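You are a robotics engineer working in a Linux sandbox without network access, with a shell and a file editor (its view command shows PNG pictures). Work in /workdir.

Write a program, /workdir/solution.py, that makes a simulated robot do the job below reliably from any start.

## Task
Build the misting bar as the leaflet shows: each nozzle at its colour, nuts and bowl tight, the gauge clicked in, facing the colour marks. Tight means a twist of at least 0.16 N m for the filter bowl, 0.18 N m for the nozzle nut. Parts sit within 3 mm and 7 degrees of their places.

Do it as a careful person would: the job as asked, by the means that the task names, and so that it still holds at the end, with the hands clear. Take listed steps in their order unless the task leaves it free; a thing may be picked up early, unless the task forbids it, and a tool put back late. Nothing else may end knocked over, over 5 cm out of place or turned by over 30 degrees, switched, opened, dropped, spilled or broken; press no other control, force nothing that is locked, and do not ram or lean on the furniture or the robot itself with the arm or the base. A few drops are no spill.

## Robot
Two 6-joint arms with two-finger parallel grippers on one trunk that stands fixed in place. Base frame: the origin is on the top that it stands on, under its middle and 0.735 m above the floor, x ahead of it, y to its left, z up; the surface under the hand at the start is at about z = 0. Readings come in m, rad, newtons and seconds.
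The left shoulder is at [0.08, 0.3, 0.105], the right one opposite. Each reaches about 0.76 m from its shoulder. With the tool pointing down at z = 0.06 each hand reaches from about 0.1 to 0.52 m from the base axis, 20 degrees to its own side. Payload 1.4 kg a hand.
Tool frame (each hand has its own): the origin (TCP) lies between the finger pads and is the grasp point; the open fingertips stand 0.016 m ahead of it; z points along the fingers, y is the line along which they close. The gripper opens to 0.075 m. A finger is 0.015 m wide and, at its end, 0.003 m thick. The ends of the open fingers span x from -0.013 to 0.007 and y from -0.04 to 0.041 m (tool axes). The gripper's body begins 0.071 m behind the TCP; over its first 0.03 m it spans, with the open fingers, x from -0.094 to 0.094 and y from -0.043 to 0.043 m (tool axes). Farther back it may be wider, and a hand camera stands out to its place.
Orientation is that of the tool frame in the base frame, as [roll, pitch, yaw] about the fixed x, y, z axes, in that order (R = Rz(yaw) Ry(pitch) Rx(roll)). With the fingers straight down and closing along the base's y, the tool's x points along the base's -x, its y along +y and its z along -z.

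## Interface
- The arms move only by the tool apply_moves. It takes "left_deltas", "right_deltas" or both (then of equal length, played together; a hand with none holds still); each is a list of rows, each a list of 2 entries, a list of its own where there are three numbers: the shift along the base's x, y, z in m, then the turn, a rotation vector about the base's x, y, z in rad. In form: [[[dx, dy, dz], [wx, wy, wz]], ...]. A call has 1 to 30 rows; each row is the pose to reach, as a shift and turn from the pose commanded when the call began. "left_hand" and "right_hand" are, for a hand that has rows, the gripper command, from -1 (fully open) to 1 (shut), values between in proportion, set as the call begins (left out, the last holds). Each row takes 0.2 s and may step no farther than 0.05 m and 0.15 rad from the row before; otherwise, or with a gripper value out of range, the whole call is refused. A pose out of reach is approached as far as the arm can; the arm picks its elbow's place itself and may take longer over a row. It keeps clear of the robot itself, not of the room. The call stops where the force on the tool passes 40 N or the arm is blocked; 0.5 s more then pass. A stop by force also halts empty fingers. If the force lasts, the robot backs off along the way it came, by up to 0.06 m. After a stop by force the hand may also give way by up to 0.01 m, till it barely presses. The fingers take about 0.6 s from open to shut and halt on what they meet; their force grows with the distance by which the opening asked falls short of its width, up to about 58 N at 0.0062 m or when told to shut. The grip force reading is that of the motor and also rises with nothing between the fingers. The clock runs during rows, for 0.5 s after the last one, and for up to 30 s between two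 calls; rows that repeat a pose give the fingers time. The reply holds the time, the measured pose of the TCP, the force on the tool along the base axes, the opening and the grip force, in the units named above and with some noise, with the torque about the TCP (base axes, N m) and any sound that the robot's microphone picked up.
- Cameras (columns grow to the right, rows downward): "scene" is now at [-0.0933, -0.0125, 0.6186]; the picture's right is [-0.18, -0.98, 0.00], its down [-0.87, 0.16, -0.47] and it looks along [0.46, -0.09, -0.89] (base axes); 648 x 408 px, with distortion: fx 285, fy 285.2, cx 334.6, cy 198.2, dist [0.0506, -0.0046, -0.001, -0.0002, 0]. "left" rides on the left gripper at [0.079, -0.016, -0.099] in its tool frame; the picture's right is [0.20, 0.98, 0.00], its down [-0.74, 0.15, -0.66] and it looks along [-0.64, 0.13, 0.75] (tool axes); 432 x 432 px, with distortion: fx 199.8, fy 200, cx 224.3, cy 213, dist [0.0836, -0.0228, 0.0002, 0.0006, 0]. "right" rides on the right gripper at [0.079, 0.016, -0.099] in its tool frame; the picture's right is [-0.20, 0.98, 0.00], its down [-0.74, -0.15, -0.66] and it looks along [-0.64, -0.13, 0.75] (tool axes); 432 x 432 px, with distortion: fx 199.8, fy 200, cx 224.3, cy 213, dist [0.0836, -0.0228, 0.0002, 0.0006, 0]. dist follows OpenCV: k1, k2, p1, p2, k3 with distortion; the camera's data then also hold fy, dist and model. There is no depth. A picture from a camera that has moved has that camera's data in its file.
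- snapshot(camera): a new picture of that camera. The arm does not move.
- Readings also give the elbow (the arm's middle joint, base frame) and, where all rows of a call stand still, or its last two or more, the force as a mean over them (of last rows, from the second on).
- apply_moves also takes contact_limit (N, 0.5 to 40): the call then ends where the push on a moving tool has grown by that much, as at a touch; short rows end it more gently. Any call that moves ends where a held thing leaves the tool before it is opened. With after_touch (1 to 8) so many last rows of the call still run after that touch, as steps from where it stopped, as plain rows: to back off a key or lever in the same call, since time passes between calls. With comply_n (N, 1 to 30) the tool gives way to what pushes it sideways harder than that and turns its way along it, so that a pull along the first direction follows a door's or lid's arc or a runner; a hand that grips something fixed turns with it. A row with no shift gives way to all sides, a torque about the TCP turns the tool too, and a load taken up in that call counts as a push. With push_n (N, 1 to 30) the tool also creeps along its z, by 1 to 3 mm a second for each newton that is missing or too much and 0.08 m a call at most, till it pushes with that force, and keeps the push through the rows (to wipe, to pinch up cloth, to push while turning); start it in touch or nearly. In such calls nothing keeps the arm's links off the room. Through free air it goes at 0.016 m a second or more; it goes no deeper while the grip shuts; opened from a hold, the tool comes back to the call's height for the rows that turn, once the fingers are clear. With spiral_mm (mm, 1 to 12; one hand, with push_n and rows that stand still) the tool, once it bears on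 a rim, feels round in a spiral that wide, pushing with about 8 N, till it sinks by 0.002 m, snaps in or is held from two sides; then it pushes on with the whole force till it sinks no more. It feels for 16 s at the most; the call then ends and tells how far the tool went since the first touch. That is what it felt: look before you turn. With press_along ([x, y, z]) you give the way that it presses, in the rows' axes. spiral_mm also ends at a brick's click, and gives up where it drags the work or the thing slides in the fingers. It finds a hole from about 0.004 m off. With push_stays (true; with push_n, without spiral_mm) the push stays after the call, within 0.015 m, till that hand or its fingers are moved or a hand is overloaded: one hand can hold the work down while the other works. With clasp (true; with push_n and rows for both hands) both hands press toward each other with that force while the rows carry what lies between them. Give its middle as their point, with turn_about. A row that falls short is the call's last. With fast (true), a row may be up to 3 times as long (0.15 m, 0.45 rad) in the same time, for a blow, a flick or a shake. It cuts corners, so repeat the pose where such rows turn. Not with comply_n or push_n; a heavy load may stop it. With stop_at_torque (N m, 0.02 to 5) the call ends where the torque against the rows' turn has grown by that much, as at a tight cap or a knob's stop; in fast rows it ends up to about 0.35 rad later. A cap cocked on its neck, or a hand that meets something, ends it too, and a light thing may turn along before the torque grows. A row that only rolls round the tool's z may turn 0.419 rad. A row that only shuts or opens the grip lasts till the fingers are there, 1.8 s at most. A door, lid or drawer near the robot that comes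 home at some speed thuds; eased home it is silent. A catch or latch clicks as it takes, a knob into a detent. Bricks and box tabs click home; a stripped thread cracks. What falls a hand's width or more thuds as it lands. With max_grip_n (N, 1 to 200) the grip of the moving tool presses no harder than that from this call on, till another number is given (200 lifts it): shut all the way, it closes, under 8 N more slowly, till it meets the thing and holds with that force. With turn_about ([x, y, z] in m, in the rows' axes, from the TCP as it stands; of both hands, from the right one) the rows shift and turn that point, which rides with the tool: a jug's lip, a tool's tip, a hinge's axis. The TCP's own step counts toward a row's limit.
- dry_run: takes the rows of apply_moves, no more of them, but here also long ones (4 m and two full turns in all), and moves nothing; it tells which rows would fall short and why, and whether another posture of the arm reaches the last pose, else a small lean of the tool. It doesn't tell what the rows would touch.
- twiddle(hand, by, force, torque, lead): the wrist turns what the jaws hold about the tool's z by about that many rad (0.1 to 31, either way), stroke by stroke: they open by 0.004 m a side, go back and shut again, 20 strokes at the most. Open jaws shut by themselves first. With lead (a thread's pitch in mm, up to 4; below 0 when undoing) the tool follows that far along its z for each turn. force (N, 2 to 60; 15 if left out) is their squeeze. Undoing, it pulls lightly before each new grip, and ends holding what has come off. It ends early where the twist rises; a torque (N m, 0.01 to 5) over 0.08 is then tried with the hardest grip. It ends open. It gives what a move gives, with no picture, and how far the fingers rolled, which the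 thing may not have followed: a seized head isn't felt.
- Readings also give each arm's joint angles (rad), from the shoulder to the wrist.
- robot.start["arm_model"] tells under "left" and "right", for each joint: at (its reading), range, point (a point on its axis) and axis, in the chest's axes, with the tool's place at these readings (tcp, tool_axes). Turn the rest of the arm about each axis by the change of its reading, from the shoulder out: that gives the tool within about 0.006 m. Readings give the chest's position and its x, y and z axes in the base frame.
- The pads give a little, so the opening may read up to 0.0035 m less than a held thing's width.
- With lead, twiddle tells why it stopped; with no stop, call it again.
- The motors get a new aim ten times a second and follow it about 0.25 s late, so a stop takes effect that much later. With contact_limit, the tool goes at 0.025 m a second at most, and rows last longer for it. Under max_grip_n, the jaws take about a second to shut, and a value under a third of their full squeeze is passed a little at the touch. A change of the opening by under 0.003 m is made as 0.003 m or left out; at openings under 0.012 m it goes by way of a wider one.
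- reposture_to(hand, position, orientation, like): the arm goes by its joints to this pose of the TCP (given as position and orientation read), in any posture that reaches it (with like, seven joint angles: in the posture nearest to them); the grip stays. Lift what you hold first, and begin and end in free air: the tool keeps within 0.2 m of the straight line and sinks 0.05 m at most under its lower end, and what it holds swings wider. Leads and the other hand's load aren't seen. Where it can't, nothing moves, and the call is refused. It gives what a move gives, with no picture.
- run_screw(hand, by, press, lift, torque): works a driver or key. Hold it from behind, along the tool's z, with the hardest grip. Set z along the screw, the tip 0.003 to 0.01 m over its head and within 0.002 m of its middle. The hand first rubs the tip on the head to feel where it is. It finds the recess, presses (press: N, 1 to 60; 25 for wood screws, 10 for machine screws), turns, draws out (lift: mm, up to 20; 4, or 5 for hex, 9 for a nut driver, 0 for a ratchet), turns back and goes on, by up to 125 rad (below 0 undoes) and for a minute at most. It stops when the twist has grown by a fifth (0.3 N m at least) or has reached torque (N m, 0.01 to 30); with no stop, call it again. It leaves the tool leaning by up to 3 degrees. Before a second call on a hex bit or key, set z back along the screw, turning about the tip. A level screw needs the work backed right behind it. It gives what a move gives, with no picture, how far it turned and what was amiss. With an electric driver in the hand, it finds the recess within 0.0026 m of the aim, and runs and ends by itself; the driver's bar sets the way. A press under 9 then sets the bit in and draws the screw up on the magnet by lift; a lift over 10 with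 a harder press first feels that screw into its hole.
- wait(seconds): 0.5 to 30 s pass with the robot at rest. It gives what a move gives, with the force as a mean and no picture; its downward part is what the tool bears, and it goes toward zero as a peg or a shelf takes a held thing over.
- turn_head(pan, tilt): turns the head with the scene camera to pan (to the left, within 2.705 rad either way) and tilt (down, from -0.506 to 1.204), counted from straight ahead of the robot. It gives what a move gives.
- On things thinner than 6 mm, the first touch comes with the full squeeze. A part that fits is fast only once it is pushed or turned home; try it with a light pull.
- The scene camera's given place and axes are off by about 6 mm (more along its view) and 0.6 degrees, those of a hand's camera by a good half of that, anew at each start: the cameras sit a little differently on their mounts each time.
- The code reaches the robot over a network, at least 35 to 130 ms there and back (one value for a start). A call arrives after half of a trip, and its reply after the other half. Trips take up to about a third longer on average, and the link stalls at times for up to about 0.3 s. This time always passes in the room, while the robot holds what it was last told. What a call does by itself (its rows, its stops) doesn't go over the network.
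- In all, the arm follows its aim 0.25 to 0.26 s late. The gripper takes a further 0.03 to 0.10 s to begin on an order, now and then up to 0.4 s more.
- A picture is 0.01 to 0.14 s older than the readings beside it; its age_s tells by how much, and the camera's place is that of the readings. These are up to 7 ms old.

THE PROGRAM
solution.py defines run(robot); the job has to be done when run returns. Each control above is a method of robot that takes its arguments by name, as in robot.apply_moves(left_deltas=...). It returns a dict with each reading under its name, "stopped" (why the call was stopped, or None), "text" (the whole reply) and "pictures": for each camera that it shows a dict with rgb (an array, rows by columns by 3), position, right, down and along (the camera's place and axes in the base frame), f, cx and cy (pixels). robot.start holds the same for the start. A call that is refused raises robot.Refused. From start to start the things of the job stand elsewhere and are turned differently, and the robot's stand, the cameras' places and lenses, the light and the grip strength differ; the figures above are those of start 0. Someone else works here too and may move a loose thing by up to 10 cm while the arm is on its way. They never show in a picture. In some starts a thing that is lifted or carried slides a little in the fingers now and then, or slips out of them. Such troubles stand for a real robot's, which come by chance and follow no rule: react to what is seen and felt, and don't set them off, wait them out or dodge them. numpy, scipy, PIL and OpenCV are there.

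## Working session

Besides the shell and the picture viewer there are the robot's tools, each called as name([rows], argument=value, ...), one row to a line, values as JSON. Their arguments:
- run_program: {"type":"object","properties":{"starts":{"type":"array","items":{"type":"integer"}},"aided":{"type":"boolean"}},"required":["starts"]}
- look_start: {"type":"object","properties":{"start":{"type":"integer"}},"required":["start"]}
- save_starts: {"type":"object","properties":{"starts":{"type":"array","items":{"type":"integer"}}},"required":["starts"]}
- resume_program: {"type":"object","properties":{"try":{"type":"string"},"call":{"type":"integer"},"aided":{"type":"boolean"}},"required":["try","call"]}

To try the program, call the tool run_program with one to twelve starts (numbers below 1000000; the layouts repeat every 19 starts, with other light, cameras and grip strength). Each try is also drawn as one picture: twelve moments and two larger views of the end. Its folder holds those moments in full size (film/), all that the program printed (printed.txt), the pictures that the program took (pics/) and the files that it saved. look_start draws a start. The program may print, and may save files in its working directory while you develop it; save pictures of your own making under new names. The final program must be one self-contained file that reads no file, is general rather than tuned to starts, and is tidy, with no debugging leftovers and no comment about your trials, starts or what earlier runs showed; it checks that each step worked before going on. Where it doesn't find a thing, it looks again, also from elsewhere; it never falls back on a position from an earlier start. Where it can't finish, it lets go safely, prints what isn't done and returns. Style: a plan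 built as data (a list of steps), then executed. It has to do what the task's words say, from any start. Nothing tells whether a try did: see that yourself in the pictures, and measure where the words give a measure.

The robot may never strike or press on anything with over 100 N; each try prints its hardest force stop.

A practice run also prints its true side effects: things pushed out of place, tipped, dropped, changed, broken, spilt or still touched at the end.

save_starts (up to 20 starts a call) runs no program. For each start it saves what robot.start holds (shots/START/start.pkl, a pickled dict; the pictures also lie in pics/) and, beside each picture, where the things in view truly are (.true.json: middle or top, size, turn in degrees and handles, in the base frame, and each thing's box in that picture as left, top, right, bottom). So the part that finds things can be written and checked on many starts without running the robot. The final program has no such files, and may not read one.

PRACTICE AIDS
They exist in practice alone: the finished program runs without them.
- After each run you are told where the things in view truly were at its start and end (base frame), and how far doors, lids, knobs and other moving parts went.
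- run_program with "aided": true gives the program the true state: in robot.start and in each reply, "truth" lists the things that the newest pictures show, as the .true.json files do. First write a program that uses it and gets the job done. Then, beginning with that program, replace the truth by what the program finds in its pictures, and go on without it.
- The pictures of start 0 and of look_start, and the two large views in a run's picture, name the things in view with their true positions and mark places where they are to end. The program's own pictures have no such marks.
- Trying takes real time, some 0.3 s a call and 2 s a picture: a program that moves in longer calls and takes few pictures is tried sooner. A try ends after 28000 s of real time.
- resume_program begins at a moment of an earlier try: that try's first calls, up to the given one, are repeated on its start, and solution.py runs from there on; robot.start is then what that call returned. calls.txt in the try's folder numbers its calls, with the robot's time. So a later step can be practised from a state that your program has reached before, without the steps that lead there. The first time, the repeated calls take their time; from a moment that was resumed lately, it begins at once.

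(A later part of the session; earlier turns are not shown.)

```bash
cd /workdir; cat src/ma*.py src/mb*.py
```

```text
from m9_scout import *  # dev

# ---------------------------------------------------------------- taking and putting parts

PAD = np.array([0.001, 0, 0.01])


def moved_with(kind, tool, before, after):
    """The tool pose that holds a part at the pose after as this one holds it at the pose before."""
    centre = before.inv(tool(PAD))[2] * Z
    turn = turn_onto(before.axis, after.axis) if kind.round else after.R @ before.R.T
    return tool.turned(turn, before(centre)).shifted(after(centre) - before(centre))


class Handler(Scout):
    """Picks parts up, checks how they sit in the fingers, and puts them down or into holes."""

    @staticmethod
    def above(arm, tool, lift, rise):
        """Joint angles of the tool lifted straight up as far as it goes, and swung up to the whole rise."""
        path = arm.line(tool, tool.shifted(lift * Z))
        if not len(path):
            raise Setback(f"the {arm.hand} arm cannot reach that far")
        return np.vstack([arm.rig.swung(path[-1], PAD, tool(PAD)[2] + rise), path[::-1]])

    def withdraw(self, arm, rise):
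        """Takes the hand straight up."""
        tool = arm.tool
        if tool.p[2] > 0.07:
            self.check(arm, arm.swing(PAD, tool(PAD)[2] + rise, 0.008))
        else:
            self.check(arm, arm.follow(self.above(arm, tool, min(rise, 0.025), rise)[::-1], 0.2))

    def recheck(self, part, view):
        """Brings a part's pose up to date from a close view; a setback if it is no longer where it was."""
        bench, before, middle = self.bench, part.pose, part.middle
        world = bench.world(part)
        if bench.finder.follow_up(part, view, world) < 1.2:
            shot(view, [part], f"doubt {part.sure:.2f}", part.middle)  # dev
            again = bench.finder.identify([part.kind], middle, [view], world, 0.02)
            if again and again.sure > part.sure:
                part.pose, part.sure, part.perch = again.pose, again.sure, None
        shot(view, [part], f"recheck {part.sure:.2f}", part.middle)  # dev
        compare(f"recheck {part.sure:.2f}", part)  # dev
        if part.sure < 0.7:
            bench.parts.remove(part)
            bench.audit(view)
            raise Setback(f"the {part.kind.name} is not where it was", middle)
        bench.audit(view)
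        turn = angle_between(part.pose.axis, before.axis) if part.kind.round else norm(part.pose.minus(before)[3:])
        if norm(part.middle - middle) > 0.009 or turn > 12 * DEG or part not in bench.parts:
            raise Setback(f"the {part.kind.name} has moved", middle)

    def pick(self, arm, part, tool, width):
        """Takes the part with the tool at this pose, as corrected by two last looks, and lifts it."""
        bench, kind = self.bench, part.kind
        opening, planned, before = min(width + 0.013, arm.OPEN), tool, part.pose
        self.travel(arm, self.above(arm, tool, 0.02, 0.035)[0], opening)
        view = bench.look(arm)
        bench.calibrate(arm, [view], sigmas=(0.002,) * 3 + (0.008,) * 3)
        self.recheck(part, view)
        tool = moved_with(kind, planned, before, part.pose)
        way = self.above(arm, tool, 0.02, 0.03)
        if self.planner.room(arm, way, opening, bench.terrain(part), others=False).min() < -0.003:
            raise Setback(f"there is no room for the fingers at the {kind.name}")
        self.check(arm, arm.follow(way[:-1], 0.2))
        view, seen = bench.look(arm), part.pose
        fit = bench.finder.refine(part, [view], bench.world(part), ((4, 3), (2, 2)))
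        shot(view, [part], f"last {fit.quality:.2f} {fit.count}", part.middle)  # dev
        compare(f"last {fit.quality:.2f}", part)  # dev
        if fit.quality < 0.4:
            part.pose = seen
        tool = moved_with(kind, planned, before, part.pose)
        arm.trim(PAD, tool(PAD), 0.0011, 2)
        left = arm.sink(PAD, tool(PAD)[2])
        log("pick at", mm(arm.tool(PAD) - tool(PAD)), (rotvec(arm.tool.R @ tool.R.T) / DEG).round(1))  # dev
        held = arm.tool.inv @ part.pose
        if left < 0.003:
            arm.grip(0, 4, max_grip_n=kind.squeeze)
        log("gripped", arm.width, width)  # dev
        if not -0.004 < arm.width - width < 0.003:
            arm.grip(opening)
            self.withdraw(arm, 0.03)
            raise Setback(f"the fingers missed the {kind.name}", part.middle)
        centre, spindle = held(held.inv(PAD)[2] * Z), held.R[:, 2 if kind.round else 0]
        held = held.turned(turn_onto(spindle, unit(spindle * [1, 0, 1])), centre).shifted(-Y * centre[1])
        arm.part, arm.in_hand, arm.as_gripped, arm.holding = part, held, held, arm.width
        bench.parts.remove(part)
        part.seat = part.perch = None
        self.withdraw(arm, 0.03)
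        if not self.measure_hold(arm, bench.look(arm)):
            print(f"the {kind.name} is hard to see between the fingers")

    def measure_hold(self, arm, view):
        """Measures how the part sits between the fingers. Returns whether the picture showed it."""
        self.check(arm)
        part, tool, world = arm.part, arm.tool, self.bench.world()
        turns = (0.015 if part.kind.round else 0.08, 0.12, 0.02)

        def fitted(start, anchor, shifts):
            part.pose = tool @ start
            prior = prior_about(tool(PAD), part.pose.p, shifts + turns, tool.R)
            fit = fit_body(part, [view], world, prior, (5, 3, 2, 2), tool @ anchor, 1.5)
            return fit.quality, tool.inv @ part.pose

        def apart(a, b):
            return norm(a(part.model.points) - b(part.model.points), axis=1).mean()

        quality, held = fitted(arm.in_hand, arm.as_gripped, (0.002, 0.0004, 0.001))
        if quality < 0.45 or apart(held, arm.in_hand) > 0.003:
            log("   doubt hold %.2f" % quality, mm(apart(held, arm.in_hand)))  # dev
            starts = [arm.in_hand.turned(about(Y, tip * DEG), PAD).shifted(np.array([x, 0, z]) * MM)
                      for tip in (-14, 0, 14) for x, z in ((0, 0), (-4, 0), (4, 0), (0, 5), (0, -4))]
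            other, slid = max((fitted(start, start, (0.004, 0.0004, 0.004)) for start in starts), key=lambda f: f[0])
            if other > max(quality + 0.05, 0.4):
                quality, held, arm.as_gripped = other, slid, slid
        change = held.minus(arm.in_hand)  # dev
        if quality > 0.35:
            arm.in_hand = held
        part.pose = tool @ arm.in_hand
        shot(view, [part], f"held {quality:.2f}", part.middle, 0.04)  # dev
        compare(f"held {quality:.2f} {mm(change[:3])} {(change[3:] / DEG).round(1)}", part)  # dev
        return quality > 0.35

    def let_go(self, arm, pose, rise=0.03):
        """Opens the fingers, notes that the part is now at this pose, and takes the hand up."""
        part, arm.part = arm.part, None
        arm.grip(min(arm.width + 0.013, arm.OPEN))
        part.pose = pose
        self.bench.parts.append(part)
        self.withdraw(arm, rise)
        return part

    def put_pose(self, arm, station):
        tool = self.planner.put_pose(arm, station, self.bench.terrain())
        if tool is None:
            raise Setback(f"the {arm.part.kind.name} cannot be put there as it is held")
        return tool

    def put_down(self, arm, station):
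        """Sets the held part on the board."""
        bench, part = self.bench, arm.part
        self.travel(arm, self.above(arm, self.put_pose(arm, station), 0.015, 0.025)[0])
        view = bench.look(arm)
        self.measure_hold(arm, view)
        tool = self.put_pose(arm, station)
        way = self.above(arm, tool, 0.015, 0.02)
        self.travel(arm, way[0])
        self.check(arm, arm.follow(way[:-1], 0.15))
        points = arm.in_hand(part.model.points)
        lowest = points[tool(points)[:, 2].argmin()]
        left = arm.sink(lowest, tool(lowest)[2] - 0.005, 1.0)
        log("put down", mm(left - 0.005), "tip %.0f" % (angle_between((arm.tool @ arm.in_hand).axis, Z) / DEG))  # dev
        self.check(arm)
        shift = (arm.tool @ arm.in_hand)(part.model.centre) - station.pose(part.model.centre)
        self.let_go(arm, station.pose.shifted(shift * [1, 1, 0]))

    def sight_hole(self, arm, hole):
        """Measures the held part and the hole in one picture. Returns the picture and the mouth's place."""
        view = self.bench.look(arm)
        self.measure_hold(arm, view)
        seen = self.bench.sight(hole.body, view, [arm.part])
        if hole.body is self.bench.bar and (seen is None or norm(seen.pose(hole.mouth) - hole.body.pose(hole.mouth)) > 0.006):
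            raise Setback("the bar has moved", bar_moved=True)
        seen = seen or hole.body
        shot(view, [arm.part, seen], "hover", seen.pose(hole.mouth), 0.03, 256)  # dev
        return view, seen.pose(hole.mouth)

    def line_up(self, arm, hole, height, offset, tolerance):
        """Hovers with the foot at this height over the hole, where a swing takes it in. Returns the mouth's place."""
        mouth = hole.body.pose(hole.mouth)
        for look in range(4):
            above = arm.tool(arm.in_hand.p)[2] - mouth[2] - height
            if abs(above) > 0.0015:
                self.check(arm, arm.swing(arm.in_hand.p, mouth[2] + height))
                arm.rest()
            mouth = self.sight_hole(arm, hole)[1]
            miss = arm.miss(arm.in_hand.p, mouth + offset)
            log("  line up", mm(miss), mm(arm.tool(arm.in_hand.p)[2] - mouth[2]), "tip %.1f" % (arm.part.tip / DEG))  # dev
            if norm(miss) < tolerance * (1 + look / 3) or look == 3:
                break
            arm.trim(arm.in_hand.p, mouth + offset, 0.7 * tolerance)
        return mouth

    def bring_over(self, arm, station):
        """Carries the held part over a hole, so that it comes upright as it swings down to the mouth."""
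        hole = station.hole
        for _ in range(3):
            mouth = hole.body.pose(hole.mouth)
            tool = self.put_pose(arm, station)
            landing = arm.line(tool, tool.shifted(hole.depth * Z))[-1]
            self.travel(arm, arm.rig.swung(landing, arm.in_hand.p, mouth[2] + hole.hovers[0] + 0.01))
            mouth = self.sight_hole(arm, hole)[1]
            landed = arm.rig.tool(arm.rig.swung(arm.links, arm.in_hand.p, mouth[2])) @ arm.in_hand
            turn = angle_between(landed.axis, Z) if arm.part.kind.round else norm(landed.minus(station.pose)[3:])
            log("  over", mm(landed.p - mouth), "turn %.1f" % (turn / DEG))  # dev
            if turn < 3 * DEG and norm(landed.p - mouth) < 0.007:
                return

    def enter(self, arm, station, needed):
        """Feeds the held part's foot into a hole, at least this deep, by tapping until it goes in."""
        hole = station.hole
        self.bring_over(arm, station)
        for height in hole.hovers[:-1]:
            self.line_up(arm, hole, height, np.zeros(3), 0.0015)
        for tap in range(9):
            offset = about(Z, 2.4 * tap) @ X * 0.0006 * np.sqrt(max(tap - 1, 0))
            mouth = self.line_up(arm, hole, hole.hovers[-1], offset, 0.0005)
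            sunk = hole.depth + 0.001 - arm.sink(arm.in_hand.p, mouth[2] - hole.depth - 0.001)
            log("  tap", tap, "sunk", mm(sunk), mm(arm.tool(arm.in_hand.p) - mouth), "bearing %.1f" % arm.bearing)  # dev
            self.check(arm)
            if sunk > needed:
                self.sight_hole(arm, hole)  # dev
                return
            view, mouth = self.sight_hole(arm, hole)
            foot = arm.tool(arm.in_hand.p)
            along = (foot - view.pose.p) * (mouth[2] - foot[2]) / (foot - view.pose.p)[2]
            log("  touch", mm(foot - mouth), mm(along))  # dev
            if norm(along) < 0.006 and len(hole.hovers) == 1:
                arm.in_hand = arm.as_gripped = arm.in_hand.shifted(along @ arm.tool.R)
        self.withdraw(arm, hole.hovers[0] + 0.01)
        raise Setback(f"the {arm.part.kind.name} does not go in")

    def set_aside(self, arm, station):
        """Leaves the held part at a station on its way."""
        if station.hole:
            self.enter(arm, station, 0.6 * station.hole.depth)
            self.let_go(arm, station.pose)
        else:
            self.put_down(arm, station)

    def fetch(self, part, goal, shunned):
        """Returns the arm that holds the part fit for the goal, after putting it down and taking it anew if need be."""
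        bench, grasps = self.bench, grasps_of(part.kind)
        for _ in range(6):
            source, ways = Station(part.pose), bench.waystations(part)
            legs = (self.planner.first_leg(part.kind, source, goal, ways, bench.terrain(part), shunned, leeway)
                    for leeway in (0.0, 1.0))
            arm, grasp, tool, station = next(filter(None, legs), [None] * 4)
            if arm is None:
                raise Setback(f"there is no way to take the {part.kind.name}", part.middle)
            log("--- leg", arm.hand, "tilt %.0f" % (grasps.tilt[grasp] / DEG), "style", grasps.style[grasp], "total %.1f" % S.total, arm.rig.joints(tool).round(2), "goal" if station is goal else (mm(station.pose.p), bool(station.hole)))  # dev
            shunned.append((arm, tool))
            self.pick(arm, part, tool, grasps.width[grasp])
            if station is goal:
                return arm
            self.set_aside(arm, station)
            shunned.clear()
        raise Setback(f"the {part.kind.name} does not come to lie as needed")

    def inspect(self, arm, part, seat):
        """Where a part that was left at this seat on the bar really is, in the bar's frame, as seen from two sides."""
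        bench = self.bench
        views = [bench.look(arm)]
        views += filter(None, [self.look_at(part.middle, views, [arm])])
        for view in views:
            seen = bench.sight(bench.bar, view)
            if seen is None:
                raise Setback("the bar has moved", bar_moved=True)
            view.carry(bench.bar.pose @ seen.pose.inv @ view.pose)
        fits = []
        for rise in (0, 0.004, 0.009):
            part.pose = bench.bar.pose @ seat.shifted(rise * Z)
            prior = stiffness((0.0015, 0.0015, 0.004, 0.06, 0.06, 0.2))
            fits.append((fit_body(part, views, bench.world(), prior, (5, 3, 2, 2), gap=1.5).quality - 10 * rise, part.pose))
        quality, part.pose = max(fits, key=lambda f: f[0])
        for view in views:  # dev
            shot(view, [part], f"inspect {quality:.2f}", part.middle)  # dev
        compare(f"inspect {quality:.2f} {mm((bench.bar.pose.inv @ part.pose).p - seat.p)}", part)  # dev
        if quality < 0.35:
            bench.parts.remove(part)
            bench.audit(views[-1])
            raise Setback(f"the {part.kind.name} is not in its place", part.middle)
        return bench.bar.pose.inv @ part.pose

    def screw(self, part, torque):
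        """Turns a part that rests on its thread, stroke by stroke, until it takes this torque."""
        bench = self.bench
        stroke = self.planner.stroke(part.kind, (bench.bar.pose @ part.seat).p - 0.003 * Z, bench.terrain(part))
        if stroke is None:
            raise Setback(f"there is no room to turn the {part.kind.name}")
        arm, width, tools = stroke
        opening = width + 0.014
        log("stroke", arm.hand, 5 * len(tools.p), "tilt %.0f" % (angle_between(tools.axis[0], -Z) / DEG))  # dev
        self.make_way(arm, arm.rig.joints(tools)[::6], 0.05)
        self.travel(arm, self.above(arm, tools[0], 0, 0.04)[0], opening)
        seen = bench.sight(bench.bar, bench.look(arm))
        if seen is None:
            raise Setback("the bar has moved", bar_moved=True)
        tools = tools.shifted(seen.pose(part.seat.p) - bench.bar.pose(part.seat.p))
        path = arm.rig.joints(tools)
        centre = tools[0].inv(seen.pose(part.seat.p))
        arm.follow(path[0], 0.2)
        for count in range(14):
            log("  at", mm(arm.tool(PAD) - tools[0](PAD)))  # dev
            arm.trim(PAD, tools[0](PAD), 0.002, 1)
            force = 12 if count < 9 else (12, 20, 30, 45, 58)[count - 9]  # dev
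            arm.grip(0, 3, max_grip_n=force)
            w = arm.width  # dev
            stopped = arm.follow(path, 1.0, (-2.5 * Z, centre))
            log("  stroke", count, force, w, arm.width, mm(arm.tool(PAD) - tools[-1](PAD)), "lag", ((arm.aim - arm.q) * 1e3).round(), arm.force, arm.moment, stopped)  # dev
            arm.grip(opening)
            view = bench.look(arm)  # dev
            fit_body(part, [view], bench.world(), stiffness((0.0005, 0.0005, 0.004, 0.02, 0.02, 0.2)), (5, 3, 2, 2))  # dev
            shot(view, [part], "turned", part.middle)  # dev
            compare("  ", part)  # dev
            arm.follow(path[::-1], 1.0)
        self.withdraw(arm, 0.04)
        return arm

    def push_home(self, arm, depth):
        """Pushes the held part down into its socket until it clicks."""
        q, foot, top = arm.q, arm.in_hand.p, arm.tool(arm.in_hand.p)[2]
        arm.grip(0, 2, max_grip_n=55)
        for force in (4, 8, 12, 16, 20, 25, 30, 35):
            tool = arm.tool
            arm.send(np.tile(arm.q + arm.strain(arm.q, -force * Z, foot), (2, 1)))
            log("  push", force, mm(arm.tool(foot)[2] - top), mm(arm.tool(foot) - tool(foot)), (rotvec(arm.tool.R @ tool.R.T) / DEG).round(1), arm.force)  # dev
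            self.bench.look(arm)  # dev
            compare("  ", arm.part, arm.tool @ arm.in_hand)  # dev
            if "click" in arm.text:
                break
        arm.rest()
from ma_hands import *  # dev

# ---------------------------------------------------------------- the plan and its execution

@dataclass(eq=False)
class Step:
    """One part to be fitted. Heights are those of its foot over the table, in mm.

    y: its port along the bar. mouth: where it enters. release: where it is let go. rest: where it then stays.
    hovers: the heights over the mouth at which it is lined up. tilt: how far the tool may lean from its axis.
    torque: the twist with which it is screwed down. pushed: whether it has to click in. under: the step beneath it."""
    name: str
    kind: Kind
    y: float
    mouth: float
    release: float
    rest: float
    hovers: tuple = (4,)
    tilt: float = 50
    torque: float = 0.0
    pushed: bool = False
    under: "Step" = None
    part: Part = None
    fastened: bool = False

    @property
    def seat(self):
        return Pose(np.array([0, self.y, self.rest]) * MM)

    def station(self, bench):
        centre = self.under.part.seat.p if self.under and self.under.kind is STRAINER and self.under.part else self.seat.p
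        hole = Hole(bench.bar, np.r_[centre[:2], self.mouth * MM], (self.mouth - self.release) * MM,
                    tuple(height * MM for height in self.hovers))
        return Station(bench.bar.pose @ Pose(hole.mouth - hole.depth * Z), hole.depth, tilt=self.tilt * DEG, gap=0.011, hole=hole)


def make_plan(marks):
    """The leaflet's steps in their order. marks: the colours of the marks from the filter's end on."""
    screen = Step("screen in the filter head", SCREEN, FILTER_Y, PORT_TOP, 69, 68.5)
    bowl = Step("bowl screwed over the screen", BOWL, FILTER_Y, PORT_TOP, 75, 75, (47, 6), 20, torque=0.3, under=screen)
    strainers = [Step(f"strainer in the {colour} port", STRAINER, y, PORT_TOP, 68, 62.5) for colour, y in zip(marks, PORT_Y)]
    nozzles = [Step(f"{colour} nozzle on its strainer", NOZZLES[colour], step.y, 83.2, 79.5, 79.5, tilt=55, under=step)
               for colour, step in zip(marks, strainers)]
    nuts = [Step(f"nut screwed over the {colour} nozzle", NUT, step.y, PORT_TOP, 75.5, 75.5, (35, 13), 25, torque=0.3, under=step)
            for colour, step in zip(marks, nozzles)]
    gauge = Step("gauge clicked in, facing the marks", GAUGE, GAUGE_Y, GAUGE_TOP, 66, 60.5, tilt=35, pushed=True)
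    return [screen, bowl, *strainers, *nozzles, *nuts, gauge]


class Job(Handler):
    """Carries the steps out, and tries each again from what the cameras show when it fails."""

    def __init__(self, robot):
        super().__init__(robot)
        self.plan, self.last_seen, self.shunned = [], None, []
        self.setbacks = {}

    def seated(self, step):
        return step.part in self.bench.parts and step.part.seat is not None

    def done(self, step):
        return self.seated(step) and (step.fastened or not (step.torque or step.pushed))

    def loose_part(self, step):
        """The loose part of the step's kind that lies best, looked for anew if none is known."""
        for search in (False, True):
            if search:
                self.search_again(step.kind, self.last_seen)
            parts = [part for part in self.bench.parts if part.kind is step.kind and not part.seat]
            if parts:
                goal = self.bench.bar.pose(step.seat.p)
                return min(parts, key=lambda part: norm(part.middle - goal) + 0.1 * part.tip)
        raise Setback(f"the {step.kind.name} is nowhere to be seen")

    def fit(self, step):
        """Brings a part to its seat and sees that it is there."""
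        bench, goal = self.bench, step.station(self.bench)
        arm = self.fetch(self.loose_part(step), goal, self.shunned)
        if step.pushed:
            self.enter(arm, goal, -0.002)
            self.push_home(arm, 0.014)
        else:
            self.enter(arm, goal, min(0.7 * goal.hole.depth, 0.005) - 0.003 * bool(step.torque))
        part = step.part = self.let_go(arm, bench.bar.pose @ step.seat, 0.035)
        step.fastened, part.perch = step.pushed, part.pose
        seat = self.inspect(arm, part, step.seat)
        if norm((seat.p - step.seat.p) * [1, 1, 0.3 if step.torque or step.pushed else 1]) > 0.0025 or part.tip > 7 * DEG:
            part.perch = part.pose
            raise Setback(f"the {step.kind.name} does not sit right", part.middle)
        part.seat = Pose(step.seat.p + np.clip(seat.p - step.seat.p, -0.0006, 0.0006) * [1, 1, 0])
        bench.move_bar(bench.bar.pose)

    def perform(self, step):
        if not self.seated(step):
            self.fit(step)
        if step.torque:
            arm = self.screw(step.part, step.torque)
            self.inspect(arm, step.part, step.seat)
            step.fastened = True

    def put_away(self, arm):
        """Sets down what the hand holds, at the first free place where it can."""
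        standing, lying = self.bench.waystations(arm.part)
        stations = [Station(each.pose, slack=slack) for slack in (10 * DEG, 45 * DEG, 90 * DEG)
                    for each in standing + lying if not each.hole]
        station = next((each for each in stations if self.planner.put_pose(arm, each, self.bench.terrain())), None)
        if station is None:
            raise Setback(f"there is no place to put the {arm.part.kind.name}")
        self.put_down(arm, station)

    def recover(self, setback):
        """Frees the hands and finds the bar again if it is in doubt."""
        self.last_seen = setback.place
        for arm in self.arms:
            if self.planner.room(arm, arm.links[None], arm.width, self.bench.terrain(), self.load(arm), False)[0] < 0.004:
                self.withdraw(arm, 0.035)
        if setback.bar_moved:
            self.follow_bar()
        for arm in self.arms:
            if arm.part:
                self.put_away(arm)

    def work(self):
        """Performs the first step that is not done, until all are or one keeps failing."""
        setback = None
        while step := next((step for step in self.plan if not self.done(step)), None):
            try:
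                if setback:
                    self.recover(setback)
                checkpoint(self, step)  # dev
                setback = None
                self.perform(step)
                self.shunned.clear()
            except Setback as error:
                setback = error
                log("!!!", error)  # dev
                print(f"{step.name}: {error}")
                self.setbacks[step] = self.setbacks.get(step, 0) + 1
                if self.setbacks[step] > 4:
                    return
```

```bash
cd /workdir; cat src/m8*.py src/m3*.py src/m4*.py
```

```text
from m7_plan import *  # dev
from devtrace import *  # dev

# ---------------------------------------------------------------- what the cameras tell of the bench

KIT = {SCREEN: 1, BOWL: 1, STRAINER: 4, NUT: 4, GAUGE: 1, **{kind: 1 for kind in NOZZLES.values()}}


def wood_gains(rgb):
    """Channel gains that give the board's wood its usual colour, or None if too little of it shows."""
    pixels = rgb[::4, ::4].reshape(-1, 3) + 1.0
    red, blue = np.log(pixels[:, 0] / pixels[:, 1]), np.log(pixels[:, 1] / pixels[:, 2])
    wood = (red > 0.13) & (red < 0.36) & (blue > 0.2) & (blue < 0.6) & (pixels[:, 1] > 60)
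    return COLOURS[MATERIAL["wood"]] / np.median(pixels[wood], 0) if wood.sum() > 300 else None


def find_bar(view):
    """The bar and the colours of its marks from the filter's end on, found by the row of marks; or None."""
    size = np.array(view.image.shape[1::-1])
    patch = Patch(view, [], size / 2, size / 2 - 2, 1.0)
    spots = []
    for colour in MARKS:
        count, _, stats, centres = cv2.connectedComponentsWithStats(np.uint8(patch.density(colour) > 8))
        spots += [(colour, view.at_height(patch.uv[0, 0] + centres[i], 19.4 * MM))
                  for i in range(1, count) if stats[i, cv2.CC_STAT_AREA] > 12]
    best, best_quality = None, 0.3
    for (_, first), (_, last) in itertools.permutations(spots, 2):
        if abs(norm(first - last) + PORT_Y[-1] * MM) > 0.015:
            continue
        places = np.linspace(first, last, 4)
        row = [min(spots, key=lambda s: norm(s[1] - place)) for place in places]
        marks = tuple(colour for colour, _ in row)
        if len(set(marks)) == 4 and norm(np.array([p for _, p in row]) - places, axis=1).max() < 0.012:
            R = about(Z, np.arctan2(-(first - last)[0], (first - last)[1]))
            bar = Body(bar_model(marks), Pose(places.mean(0) - R @ np.array([-35.4, np.mean(PORT_Y), 19.4]) * MM, R))
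            fit = fit_body(bar, [view], [Body(board_model(), bar.pose)], stiffness([0.01, 0.01, 1e-5, 1e-4, 1e-4, 0.1]))
            if fit.quality > best_quality:
                best, best_quality = (bar, marks), fit.quality
    return best


def prior_about(point, origin, sigmas, R):
    """Information matrix for a pose at origin whose standard deviations hold at another point, along the axes R."""
    lever = np.eye(6)
    lever[:3, 3:] = np.cross(np.eye(3), point - origin).T
    return lever.T @ stiffness(sigmas, R) @ lever


class Bench:
    """The fixed things, the loose parts, and the looking that keeps them up to date."""

    def __init__(self, robot, arms):
        self.robot, self.arms = robot, arms
        self.gains = {camera: [] for camera in ("scene", *SIDE)}
        self.parts, self.fixtures, self.backdrop = [], [Body(stand_model(), Pose())], []
        self.bar = self.board = self.marks = self.landmark = self.finder = None
        self.phantoms, self.floor, self.looks = [], 0.075, 0
        self._terrain = None, None
        self.lenses = {arm: self.view(arm.hand, robot.start["pictures"][arm.hand]) for arm in arms}

    def view(self, camera, picture):
        gains = wood_gains(picture["rgb"])
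        if gains is not None and len(self.gains[camera]) < 15:
            self.gains[camera].append(gains)
        return View(picture, np.median(self.gains[camera], 0) if self.gains[camera] else 1.0)

    def lay_out(self, bar, marks):
        self.bar, self.marks, self.board = bar, marks, Body(board_model(), bar.pose)
        self.fixtures += [bar, self.board, Body(surroundings_model(), bar.pose)]
        self.backdrop = [Body(backdrop_model(), bar.pose)]
        self.move_bar(bar.pose)

    def move_bar(self, pose):
        """Sets the bar's pose, and with it the poses of the parts on it."""
        self.bar.pose = pose
        fitted = [part for part in self.parts if part.seat]
        for part in fitted:
            part.pose = pose @ part.seat
        pieces = self.board.model.pieces + self.bar.model.pieces_at(self.board.pose.inv @ pose)
        self.landmark = Body(Model(pieces), self.board.pose)
        self.finder = Finder(Terrain([self.board, self.bar] + fitted), self.board)

    def world(self, but=None):
        return self.fixtures + self.backdrop + [part for part in self.parts if part is not but]

    def terrain(self, but=None):
        bodies = [body for body in self.world(but) if body not in self.backdrop]
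        key = [self.floor] + [(body, body.pose) for body in bodies]
        if key != self._terrain[0]:
            corner = self.board.pose(np.array([TABLE_X[1], TABLE_Y[1], 0]) * MM)
            self._terrain = key, Terrain(bodies, [(corner, normal) for normal in self.board.pose.R.T[:2]], self.floor)
        return self._terrain[1]

    def overview(self, picture=None):
        """A picture from the head."""
        view = self.view("scene", picture or self.robot.snapshot(camera="scene")["pictures"]["scene"])
        view.robot = [Body(limb_model(arm.hand, arm.q, True), Pose()) for arm in self.arms]
        return view

    def look(self, arm):
        """A picture from a hand, with the camera's pose as the calibration has it."""
        view = self.view(arm.hand, self.robot.snapshot(camera=arm.hand)["pictures"][arm.hand])
        q = inverse(arm.hand, view.pose @ arm.rig.mount.inv)
        if abs(q - arm.q).max() < 0.02:
            arm.q = q
        self.looks += 1
        view.arm, view.links, view.number = arm, arm.links, self.looks
        view.robot = [Body(hand_model(arm.width), Pose())] + [
            Body(limb_model(each.hand, each.q, each is not arm), Pose()) for each in self.arms]
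        self.seat(view)
        keep(view)  # dev
        return view

    @staticmethod
    def seat(view):
        view.pose, view.robot[0].pose = view.arm.rig.camera(view.links), view.arm.rig.tool(view.links)

    def sight_fingers(self, view):
        arm, fingers = view.arm, view.robot[0]
        anchor = fingers.pose
        if not arm.finger_sightings:
            shift, middle = view.best_shift(fingers, [self.landmark], 10)
            fingers.pose = anchor.shifted((view.ray(middle + shift) - view.ray(middle)) * 0.125)
        fit = fit_body(fingers, [view], [self.landmark], stiffness([0.003] * 3 + [0.002] * 3), anchor=anchor)
        if fit.quality > 0.5:
            R = view.pose.R
            arm.finger_sightings[view.number] = view.pose.inv(fingers.pose.p), R.T @ fit.information[:3, :3] @ R

    def calibrate(self, arm, views, search=0, sigmas=(0.008,) * 3 + (0.05,) * 3):
        """Fits the arm's calibration to what its views show of the bar, the board and its own open fingers."""
        others = [b for b in self.world() if b not in (self.bar, self.board)]
        for view in views:
            self.seat(view)
            if self.floor:
                self.sight_fingers(view)
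            fit = fit_camera(view, self.landmark, others, search, sigmas)
            arm.sightings.pop(view.number, None)
            if fit.quality > 0.4 and fit.count > 100:
                arm.sightings[view.number] = view.links, view.pose, fit.information
            shot(view, [self.landmark], f"cal {fit.quality:.2f} {fit.count}")  # dev
        if arm.sightings:
            misses = arm.rig.solve(list(arm.sightings.values()), list(arm.finger_sightings.values()))
            log("cal", arm.hand, f"{fit.quality:.2f}", fit.count, misses[-1:].round(1), len(misses), (misses > 5).sum(), misses.round(1) if len(views) > 1 else "")  # dev
        for view in views:
            self.seat(view)

    def sight(self, body, view, hiding=()):
        """The bar or the board as this view has it, which takes out what is left of the arm's errors; or None."""
        seen = Body(body.model, body.pose)
        world = [b for b in self.world() if b is not body] + list(hiding)
        prior = prior_about(view.arm.tool.p, body.pose.p, (0.002, 0.002, 0.001, 0.003, 0.003, 0.005), np.eye(3))
        fit = fit_body(seen, [view], world, prior, (6, 4, 3, 2), gap=3.0)
        point = body.pose.inv(view.arm.tool.p)  # dev
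        log("   sight %.2f" % fit.quality, fit.count, mm(seen.pose(point) - body.pose(point)), (rotvec(seen.pose.R @ body.pose.R.T) / DEG).round(2))  # dev
        return seen if fit.quality > 0.45 else None

    def sharpness(self, arm, cameras, points):
        """How well each camera pose would show each point, from 0 to 1."""
        lens = self.lenses[arm]
        if not lens.robot:
            lens.robot, lens.pose = [Body(hand_model(arm.OPEN), arm.rig.mount.inv)], Pose()
            grid = np.stack(np.meshgrid(*(np.arange(0, n, 4) for n in lens.image.shape[1::-1])), -1)
            free = lens.cast(lens.robot, lens.ray(grid.reshape(-1, 2)))[1].reshape(grid.shape[:2]) < 0
            lens.margin = cv2.distanceTransform(np.pad(np.uint8(free), 1), cv2.DIST_L2, 3)[1:-1, 1:-1]
        columns = []
        for some in np.array_split(points, len(points) // 40 + 1):
            local = cameras.inv(some)
            cell = np.clip(lens.pixel(local) / 4, 0, np.array(lens.margin.shape[::-1]) - 1).astype(int)
            far = norm(local, axis=-1)
            steep = (cameras.p[:, None, 2] - some[:, 2]) / far
            columns.append(np.float32(np.clip((lens.margin[cell[..., 1], cell[..., 0]] - 2) / 5, 0, 1)
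                                      * np.clip((0.42 - far) / 0.2, 0, 1) * np.clip((steep - 0.35) / 0.35, 0, 1)))
        return np.hstack(columns)

    def sides(self, middle, views, world):
        """The views that show a point clearly, the nearest first."""
        def clear(view):
            ray = middle - view.pose.p
            return (ray @ view.pose.axis > 0.05 and norm(ray) < 0.45 and view.inside(view.pixel(middle), 15)
                    and view.cast(world + view.robot, unit(ray)[None])[0][0] > norm(ray) - 0.012)
        return sorted(filter(clear, views), key=lambda view: norm(middle - view.pose.p))

    def missing(self):
        held = [arm.part for arm in self.arms if arm.part]
        return [kind for kind, count in KIT.items() if sum(p.kind is kind for p in self.parts + held) < count]

    def audit(self, view):
        """Forgets the parts that the view plainly shows to be gone, and looks in it for those that are missing."""
        for part in list(self.parts):
            if norm(part.middle - view.pose.p) < 0.28 and exposure(view, part, self.world()) > 0.8:
                evidence = judge(part, [view], self.world())[1]
                if evidence < -0.3:
                    self.parts.remove(part)
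                    shot(view, [part], f"gone {evidence:.2f}", part.middle)  # dev
                    compare(f"GONE {evidence:.2f}", part)  # dev
        if self.missing():
            self.discover([view])

    def discover(self, views, earlier=()):
        """Adds the parts of the kit that are not yet known and that these views show. Returns the doubtful finds."""
        leads = [(norm(middle - view.pose.p) + 0.2 * (self.finder.ground.under(middle) > 0.015), view, middle, kinds)
                 for view in views for middle, kinds in self.finder.blobs(self.missing(), view, self.world())]
        tried, doubtful = [], []
        for _, view, middle, kinds in sorted(leads, key=lambda lead: lead[0]):
            kinds = [kind for kind in kinds if kind in self.missing()]
            if not kinds or sum(norm(middle - place) < 0.02 for place in tried) > 1:
                continue
            sides = self.sides(middle, [*views, *earlier], self.world())
            if view not in sides or any(part.model.distance(part.pose.inv(middle)[None])[0] < 0.004 for part in self.parts):
                continue
            tried.append(middle)
            part = self.finder.identify(kinds, middle, [view] + [v for v in sides if v is not view][:2], self.world())
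            if part and all(norm(part.middle - other.middle) > 0.012 for other in self.parts + self.phantoms):
                (self.parts if part.sure >= 1 else doubtful).append(part)
                shot(view, [part], f"found {part.kind.name} {part.sure:.2f}", part.middle)  # dev
                compare(f"found {part.sure:.2f}", part)  # dev
        return sorted((part for part in doubtful if part.kind in self.missing()), key=lambda part: -part.sure)

    def spots(self, part, count):
        """Free places on the board for putting the part down, spread over the reach of both arms."""
        grid = self.board.pose(np.array(list(itertools.product(range(-160, 125, 20), range(-410, 395, 20), [9]))) * MM)
        disc = np.concatenate([r * about(Z, np.arange(20) * np.pi / 10)[:, :, 0] for r in np.linspace(0, 1, 7)])
        under = [self.terrain(part).under(grid[:, None] + disc * (part.model.girth + margin)) for margin in (0.008, 0.03)]
        reach = np.array([norm((grid - shoulder(hand))[:, :2], axis=1) for hand in SIDE])
        free = (under[0].min(1) > 0.008) & (under[1].max(1) < 0.01) & (abs(reach.min(0) - 0.28) < 0.1)
        grid, reach = grid[free], reach[:, free]
        if not len(grid):
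            return grid
        chosen = [reach.max(0).argmin(), (norm(grid - part.middle, axis=1) + abs(reach.min(0) - 0.27)).argmin()]
        while len(chosen) < count:
            chosen.append((norm(grid[:, None] - grid[chosen], axis=-1).min(1) - 0.15 * norm(grid - part.middle, axis=1)).argmax())
        return grid[chosen]

    def waystations(self, part):
        """Where the part may be put down on its way: first standing or in its holes, then lying."""
        kind, standing, lying = part.kind, [], []
        for mouth, foot in zip(kind.sockets, self.finder.sockets(kind)):
            if all(norm(other.pose.p - foot) > 0.015 for other in self.parts if other is not part):
                hole = Hole(self.board, np.array(mouth) * MM, min(kind.sunk * MM, 0.011))
                standing += [Station(Pose(foot, about(Z, yaw * DEG)), cost=1.2, hole=hole)
                             for yaw in range(0, 1 if kind.round else 360, 15)]
        for (tip, slack), (rank, spot) in itertools.product(kind.parkings, enumerate(self.spots(part, 8))):
            for yaw in range(0, 360 if tip else 1, 30) if rank < 3 or not tip else ():
                R = about(Z, yaw * DEG) @ about(Y, tip * DEG)
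                pose = self.finder.ground.settled(kind.model, Pose(spot - R @ kind.model.centre, R))
                (lying if tip else standing).append(Station(pose, slack=slack * DEG, cost=1.5 if tip else 0.8))
        return standing, lying
from m2_vision import *  # dev

# ---------------------------------------------------------------- the kit and the robot as solids (mm)

MARKS = ("red", "yellow", "green", "blue")
PORT_Y = (0, -56, -112, -168)
PORT_TOP, GAUGE_Y, GAUGE_TOP, FILTER_Y = 79, 60.1, 74.5, 128.1
NOZZLE_RACK = [(-130.3, -387 + 50 * i, 21.6) for i in range(4)]
STRAINER_RACK = [(-130.3, 213.3 + 50 * i, 29.7) for i in range(4)]
GAUGE_BLOCK = (89.3, 258, 26.2)
TABLE_X, TABLE_Y = (-445, 355), (-655, 525)


def bar_model(marks=MARKS):
    """The bar. Its origin is on the table under the nozzle port next to the gauge; the marks lie toward -x."""
    pieces = box((-50.6, 39.2), (-201.7, 178), (9, 19.4), "plate")
    pieces += lathe([(-201.3, -184, 29.5, 29.5, "pipe"), (-184, 158.1, 25.1, 25.1, "pipe"),
                     (158.1, 164.2, 23.8, 23.8, "orange"), (164.2, 186, 17.5, 13.3, "orange")], (0, 0, 43), Y)
    for y, colour in zip(PORT_Y, marks):
        pieces += box((-47.3, -23.4), (y - 21, y + 21), (19.4, 19.5), colour)
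        pieces += lathe([(29.2, 60.8, 30.3, 30, "pipe"), (60.8, PORT_TOP, 18.9, 18.9, "pipe"),
                         (PORT_TOP, PORT_TOP + 0.05, 12.1, 12.1, "bore")], (0, y, 0))
    pieces += lathe([(45, 59.3, 21.9, 21.9, "pipe"), (59.3, GAUGE_TOP, 17.7, 17.7, "blue"),
                     (GAUGE_TOP, GAUGE_TOP + 0.05, 8.4, 8.4, "pit")], (0, GAUGE_Y, 0))
    pieces += lathe([(21.3, 65.7, 44.1, 49, "black"), (65.7, 67, 44.7, 46.2, "seal"),
                     (67, PORT_TOP, 34.6, 34.6, "black"), (PORT_TOP, PORT_TOP + 0.05, 24.5, 24.5, "pit")],
                    (0, FILTER_Y, 0))
    for y in (88, -28, -140):
        pieces += box((-16.5, 16.5), (y - 4.4, y + 4.4), (19.4, 48), "black")
    return Model(pieces)


def board_model():
    """The work board with its racks and the gauge's block, in the frame of a bar that lies in its middle."""
    pieces = box((-185.3, 142.6), (-441.2, 417.2), (0, 9), "wood")
    for holes, margin, bore in ((NOZZLE_RACK, (12, 16), 6.7), (STRAINER_RACK, (12, 16), 12.3),
                                ([GAUGE_BLOCK], (12, 16), 9.3)):
        (x, first, top), last = holes[0], holes[-1][1]
        pieces += box((x - margin[0], x + margin[0]), (first - margin[1], last + margin[1]), (9, top), "rack")
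        for _, y, _ in holes:
            pieces += lathe([(top, top + 0.05, bore, bore, "hole")], (x, y, 0))
    return Model(pieces)


def surroundings_model():
    """The leaflet on its stand and the end of the table where other things are kept, in the board's frame."""
    outline = ((160, 0), (160, 14), (250, 272), (362, 272), (362, 0))
    return Model(hull([(x, y, z) for y in (-227, 203) for x, z in outline], "unknown")
                 + box((-200, 130), (TABLE_Y[0], -480), (0, 60), "unknown"))


def backdrop_model():
    """The walls at two edges of the table and the floor beyond the other two, in the board's frame."""
    (near, far), (right, left), wide = TABLE_X, TABLE_Y, (-2000, 2000)
    return Model(box((far, 2000), wide, (-9, 900), "unknown") + box(wide, (left, 2000), (-9, 900), "unknown")
                 + box((-2000, near), wide, (-9, 1), "unknown") + box(wide, (-2000, right), (-9, 1), "unknown"))


def stand_model():
    """The robot's column and the feet of its arms."""
    pieces = lathe([(0, 30, 125, 125, "unknown"), (30, 500, 70, 70, "unknown")], (-15, 0, 0))
    for y in (-300, 300):
        pieces += box((18, 102), (y - 106, y + 106), (0, 12), "unknown")
        pieces += lathe([(0, 150, 84, 84, "unknown")], (60, y, 0))
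    return Model(pieces)


FINGER_SECTIONS = [[(x, y, 16) for x in (-4.4, 6.4) for y in (0, 2.6)],
                   [(x, y, -10.7) for x in (-31, 6.7) for y in (0.3, 7.2)],
                   [(x, y, -36) for x in (-56, 6.8) for y in (3, 17.5)],
                   [(x, y, -68) for x in (-88, 10) for y in (3, 32)]]


def hand_model(width):
    """The gripper at this opening. Only the ends of the fingers are true enough to be fitted to pictures."""
    pieces = box((-96, 6), (-62, 62), (-150, -64), "unknown")
    for side in (-1, 1):
        for near, far, material in zip(FINGER_SECTIONS, FINGER_SECTIONS[1:], ("finger", "finger", "unknown")):
            pieces += hull([(x, side * (width / MM / 2 + y), z) for x, y, z in near + far], material)
    return Model(pieces)


def limb_model(hand, q, with_hand):
    """An arm as rough rods."""
    tool, links = chain(hand, q)
    ends = links + [tool([-0.044, 0, -0.09])]
    rods = [(a, b, 105) for a, b in zip(ends, ends[1:])][:4 if with_hand else 2]
    if with_hand:
        rods += [(tool([-0.04, 0, -0.11]), tool([-0.03, 0, -0.03]), 170),
                 (tool([-0.02, 0, -0.04]), tool([-0.005, 0, 0.0]), 120),
                 (tool([0, 0, -0.12]), tool([0.085, 0, -0.1]), 65)]
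    return Model([piece for a, b, d in rods
                  for piece in lathe([(-25, norm(b - a) / MM + 25, d, d, "unknown")], a / MM, unit(b - a))])


@dataclass(eq=False)
class Kind:
    """A kind of part. Its frame stands on the middle of its foot, with z up as it goes on the bar.

    shade: the materials by which it is spotted. rests: the ways it can lie, as tips about y in degrees.
    holds: (width, level, how far the fingertips may pass that level), for fingers that close along its y.
    parkings: (tip, by how much it may lean when let go) for putting it down. squeeze: the grip force for it.
    sockets: the mouths of its holes on the board, and sunk: how deep it stands in them."""
    name: str
    model: Model
    shade: tuple
    rests: tuple
    holds: tuple
    parkings: tuple
    squeeze: float
    sockets: tuple = ()
    sunk: float = 0.0
    round: bool = True


def nozzle_kind(colour):
    shape = [(0, 3.7, 4.8, 4.8), (3.7, 6.7, 17.8, 17.8), (6.7, 25.2, 11.7, 11.7), (25.2, 30.8, 11.7, 7)]
    return Kind(colour + " nozzle", Model(lathe([row + (colour,) for row in shape])), (colour,), (0, 30, 99),
                ((11.7, 18, (7, 4)),), ((99, 20),), 20, tuple(NOZZLE_RACK), 3.7)


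PALE, DARK = ("white", "mesh"), ("black",)
NOZZLES = {colour: nozzle_kind(colour) for colour in MARKS}
STRAINER = Kind("strainer", Model(lathe([(0, 1.5, 7.5, 10.3, "gauze"), (1.5, 16.5, 10.3, 10.3, "gauze"),
                                         (16.5, 20.7, 17.8, 17.8, "white"), (20.7, 20.75, 6.5, 6.5, "bore")])),
                PALE, (0, 39, 76, 180), ((17.8, 18.6, (5.5, 3.5, 1.8)),), ((76, 20),), 15,
                tuple(STRAINER_RACK), 16.5)
NUT = Kind("nut", Model(lathe([(0.45, 0.5, 20, 20, "pit"), (0.5, 17.2, 29, 29, "black"),
                               (17.2, 20.3, 29, 26.6, "black"), (20.3, 20.35, 12.8, 12.8, "pit")])),
           DARK, (0, 28, 90, 180), ((28.5, 11, (7, 4)),), ((0, 25), (90, 10)), 20)
SCREEN = Kind("screen", Model(lathe([(0, 0.5, 22.4, 22.4, "mesh"), (0.5, 5, 22.9, 22.9, "band"),
                                     (5, 24.2, 22.4, 22.4, "mesh"), (24.2, 28.8, 22.9, 22.9, "band"),
                                     (28.8, 48, 22.4, 22.4, "mesh"), (48, 52.5, 22.9, 22.9, "band"),
                                     (52.5, 53, 22.4, 22.4, "mesh")])),
              PALE, (0, 90), ((22.6, 42, (12, 6)),), ((0, 10), (90, 20)), 15)
BOWL = Kind("bowl", Model(lathe([(-0.05, 0, 36.8, 36.8, "pit"), (0, 15.6, 48.9, 48.9, "black"),
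                                 (15.6, 58.5, 42.5, 40.4, "glass")])),
            DARK, (0, 93, 180), ((48.5, 9, (6,)), (41.5, 34, (12,))), ((0, 20), (93, 20)), 20)
GAUGE = Kind("gauge", Model(lathe([(0, 14, 8, 8, "brass"), (14, 24, 13.9, 13.9, "brass")])
                            + lathe([(-10.05, -10, 38, 38, "white"), (-10, 10, 41.6, 41.6, "black")], (0, 0, 43.7), X)),
             DARK, (0, -90, 90), ((41.6, 43.7, (10, 6)),), ((-90, 20),), 30, (GAUGE_BLOCK,), 11.7, round=False)
from m3_models import *  # dev

# ---------------------------------------------------------------- calibration of an arm

def gravity_load(hand, q):
    """Rough torque of the arm's own weight on each joint."""
    tool, links = chain(hand, q)
    outward = unit(links[0] - shoulder(hand))
    reach = np.stack([(p * outward).sum(-1) for p in links + [links[3] + 0.06 * tool.axis]], -1)
    load = np.zeros(q.shape)
    for j in range(3):
        load[..., j + 1] = (reach[..., j + 1:] - reach[..., j:j + 1]) @ np.array([12.0, 7.1, 6.2, 5.9])[j:]
    return load


class Rig:
    """What lies between an arm's joint readings and the truth, learnt from its own pictures."""

    ZERO, BASE, MOUNT, FINGERS, FLEX = slice(0, 6), slice(6, 9), slice(9, 15), slice(15, 18), slice(18, 24)
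    USUAL = np.r_[np.zeros(18), np.array([0, 0.06, 0.16, 0.26, 0, 0]) * DEG]
    SIGMA = np.r_[0.02, 0.02, 0.02, 0.05, 0.05, 0.05, [0.015] * 3, [0.0035] * 3, [0.005] * 3, [0.001] * 3,
                  np.array([1e-3, 0.03, 0.1, 0.12, 1e-3, 1e-3]) * DEG]
    BLUR = np.diag(np.r_[[0.3 * MM] * 3, [0.08 * DEG] * 3] ** 2)

    def __init__(self, hand, mount):
        self.hand, self.mount = hand, mount
        self.x = self.USUAL.copy()

    def _flange(self, q, x):
        return forward(self.hand, q + x[self.ZERO] + x[self.FLEX] * gravity_load(self.hand, q)).shifted(x[self.BASE])

    def camera(self, q, x=None):
        x = self.x if x is None else x
        return self._flange(q, x) @ self.mount.nudged(x[self.MOUNT])

    def tool(self, q):
        return self._flange(q, self.x) @ Pose(self.x[self.FINGERS])

    def joints(self, pose):
        """The joint readings at which the tool truly has this pose."""
        x = self.x
        q = inverse(self.hand, (pose @ Pose(-x[self.FINGERS])).shifted(-x[self.BASE])) - x[self.ZERO]
        return q - x[self.FLEX] * gravity_load(self.hand, np.nan_to_num(q))

    def slopes(self, q, point):
        """How a point in the tool's frame moves with each joint."""
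        places = self.tool(q + 1e-5 * np.vstack([np.zeros(6), np.eye(6)]))(point)
        return (places[1:] - places[0]).T / 1e-5

    def swung(self, q, point, height):
        """The joint angles after the shoulder alone has taken a point of the tool to this height."""
        for _ in range(3):
            q = q + SHOULDER * (height - self.tool(q)(point)[2]) / self.slopes(q, point)[2, 1]
        return q

    def solve(self, sightings, fingers):
        """sightings: (joints, camera pose, information); fingers: (tool origin in the camera's axes, information).
        Returns by how many standard deviations each sighting is missed."""
        def root(information, blur):
            return np.linalg.cholesky(np.linalg.inv(np.linalg.inv(information + 1e2 * np.eye(len(blur))) + blur)).T

        q = np.array([s[0] for s in sightings])
        roots = [root(s[2], self.BLUR) for s in sightings] + [root(f[1], np.eye(3) * MM**2) for f in fingers]
        seen = Pose([s[1].p for s in sightings], np.array([s[1].R for s in sightings]))

        def misses(x):
            tool = self.mount.nudged(x[self.MOUNT]).inv(x[self.FINGERS])
            return [r @ d for r, d in zip(roots, [*self.camera(q, x).minus(seen), *(tool - f[0] for f in fingers)])]

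        for step in range(6):
            now = misses(self.x)
            weight = np.concatenate([np.full(len(m), 1 / (1 + m @ m / 16) if step else 1.0) for m in now])
            miss = np.concatenate(now)
            J = np.stack([np.concatenate(misses(self.x + 1e-6 * e)) - miss for e in np.eye(len(self.x))], 1) / 1e-6
            information = J.T @ (J * weight[:, None]) + np.diag(self.SIGMA**-2)
            self.x = self.x - np.linalg.solve(information, J.T @ (weight * miss) + (self.x - self.USUAL) / self.SIGMA**2)
        return np.array([norm(m) for m in misses(self.x)[:len(sightings)]])
```

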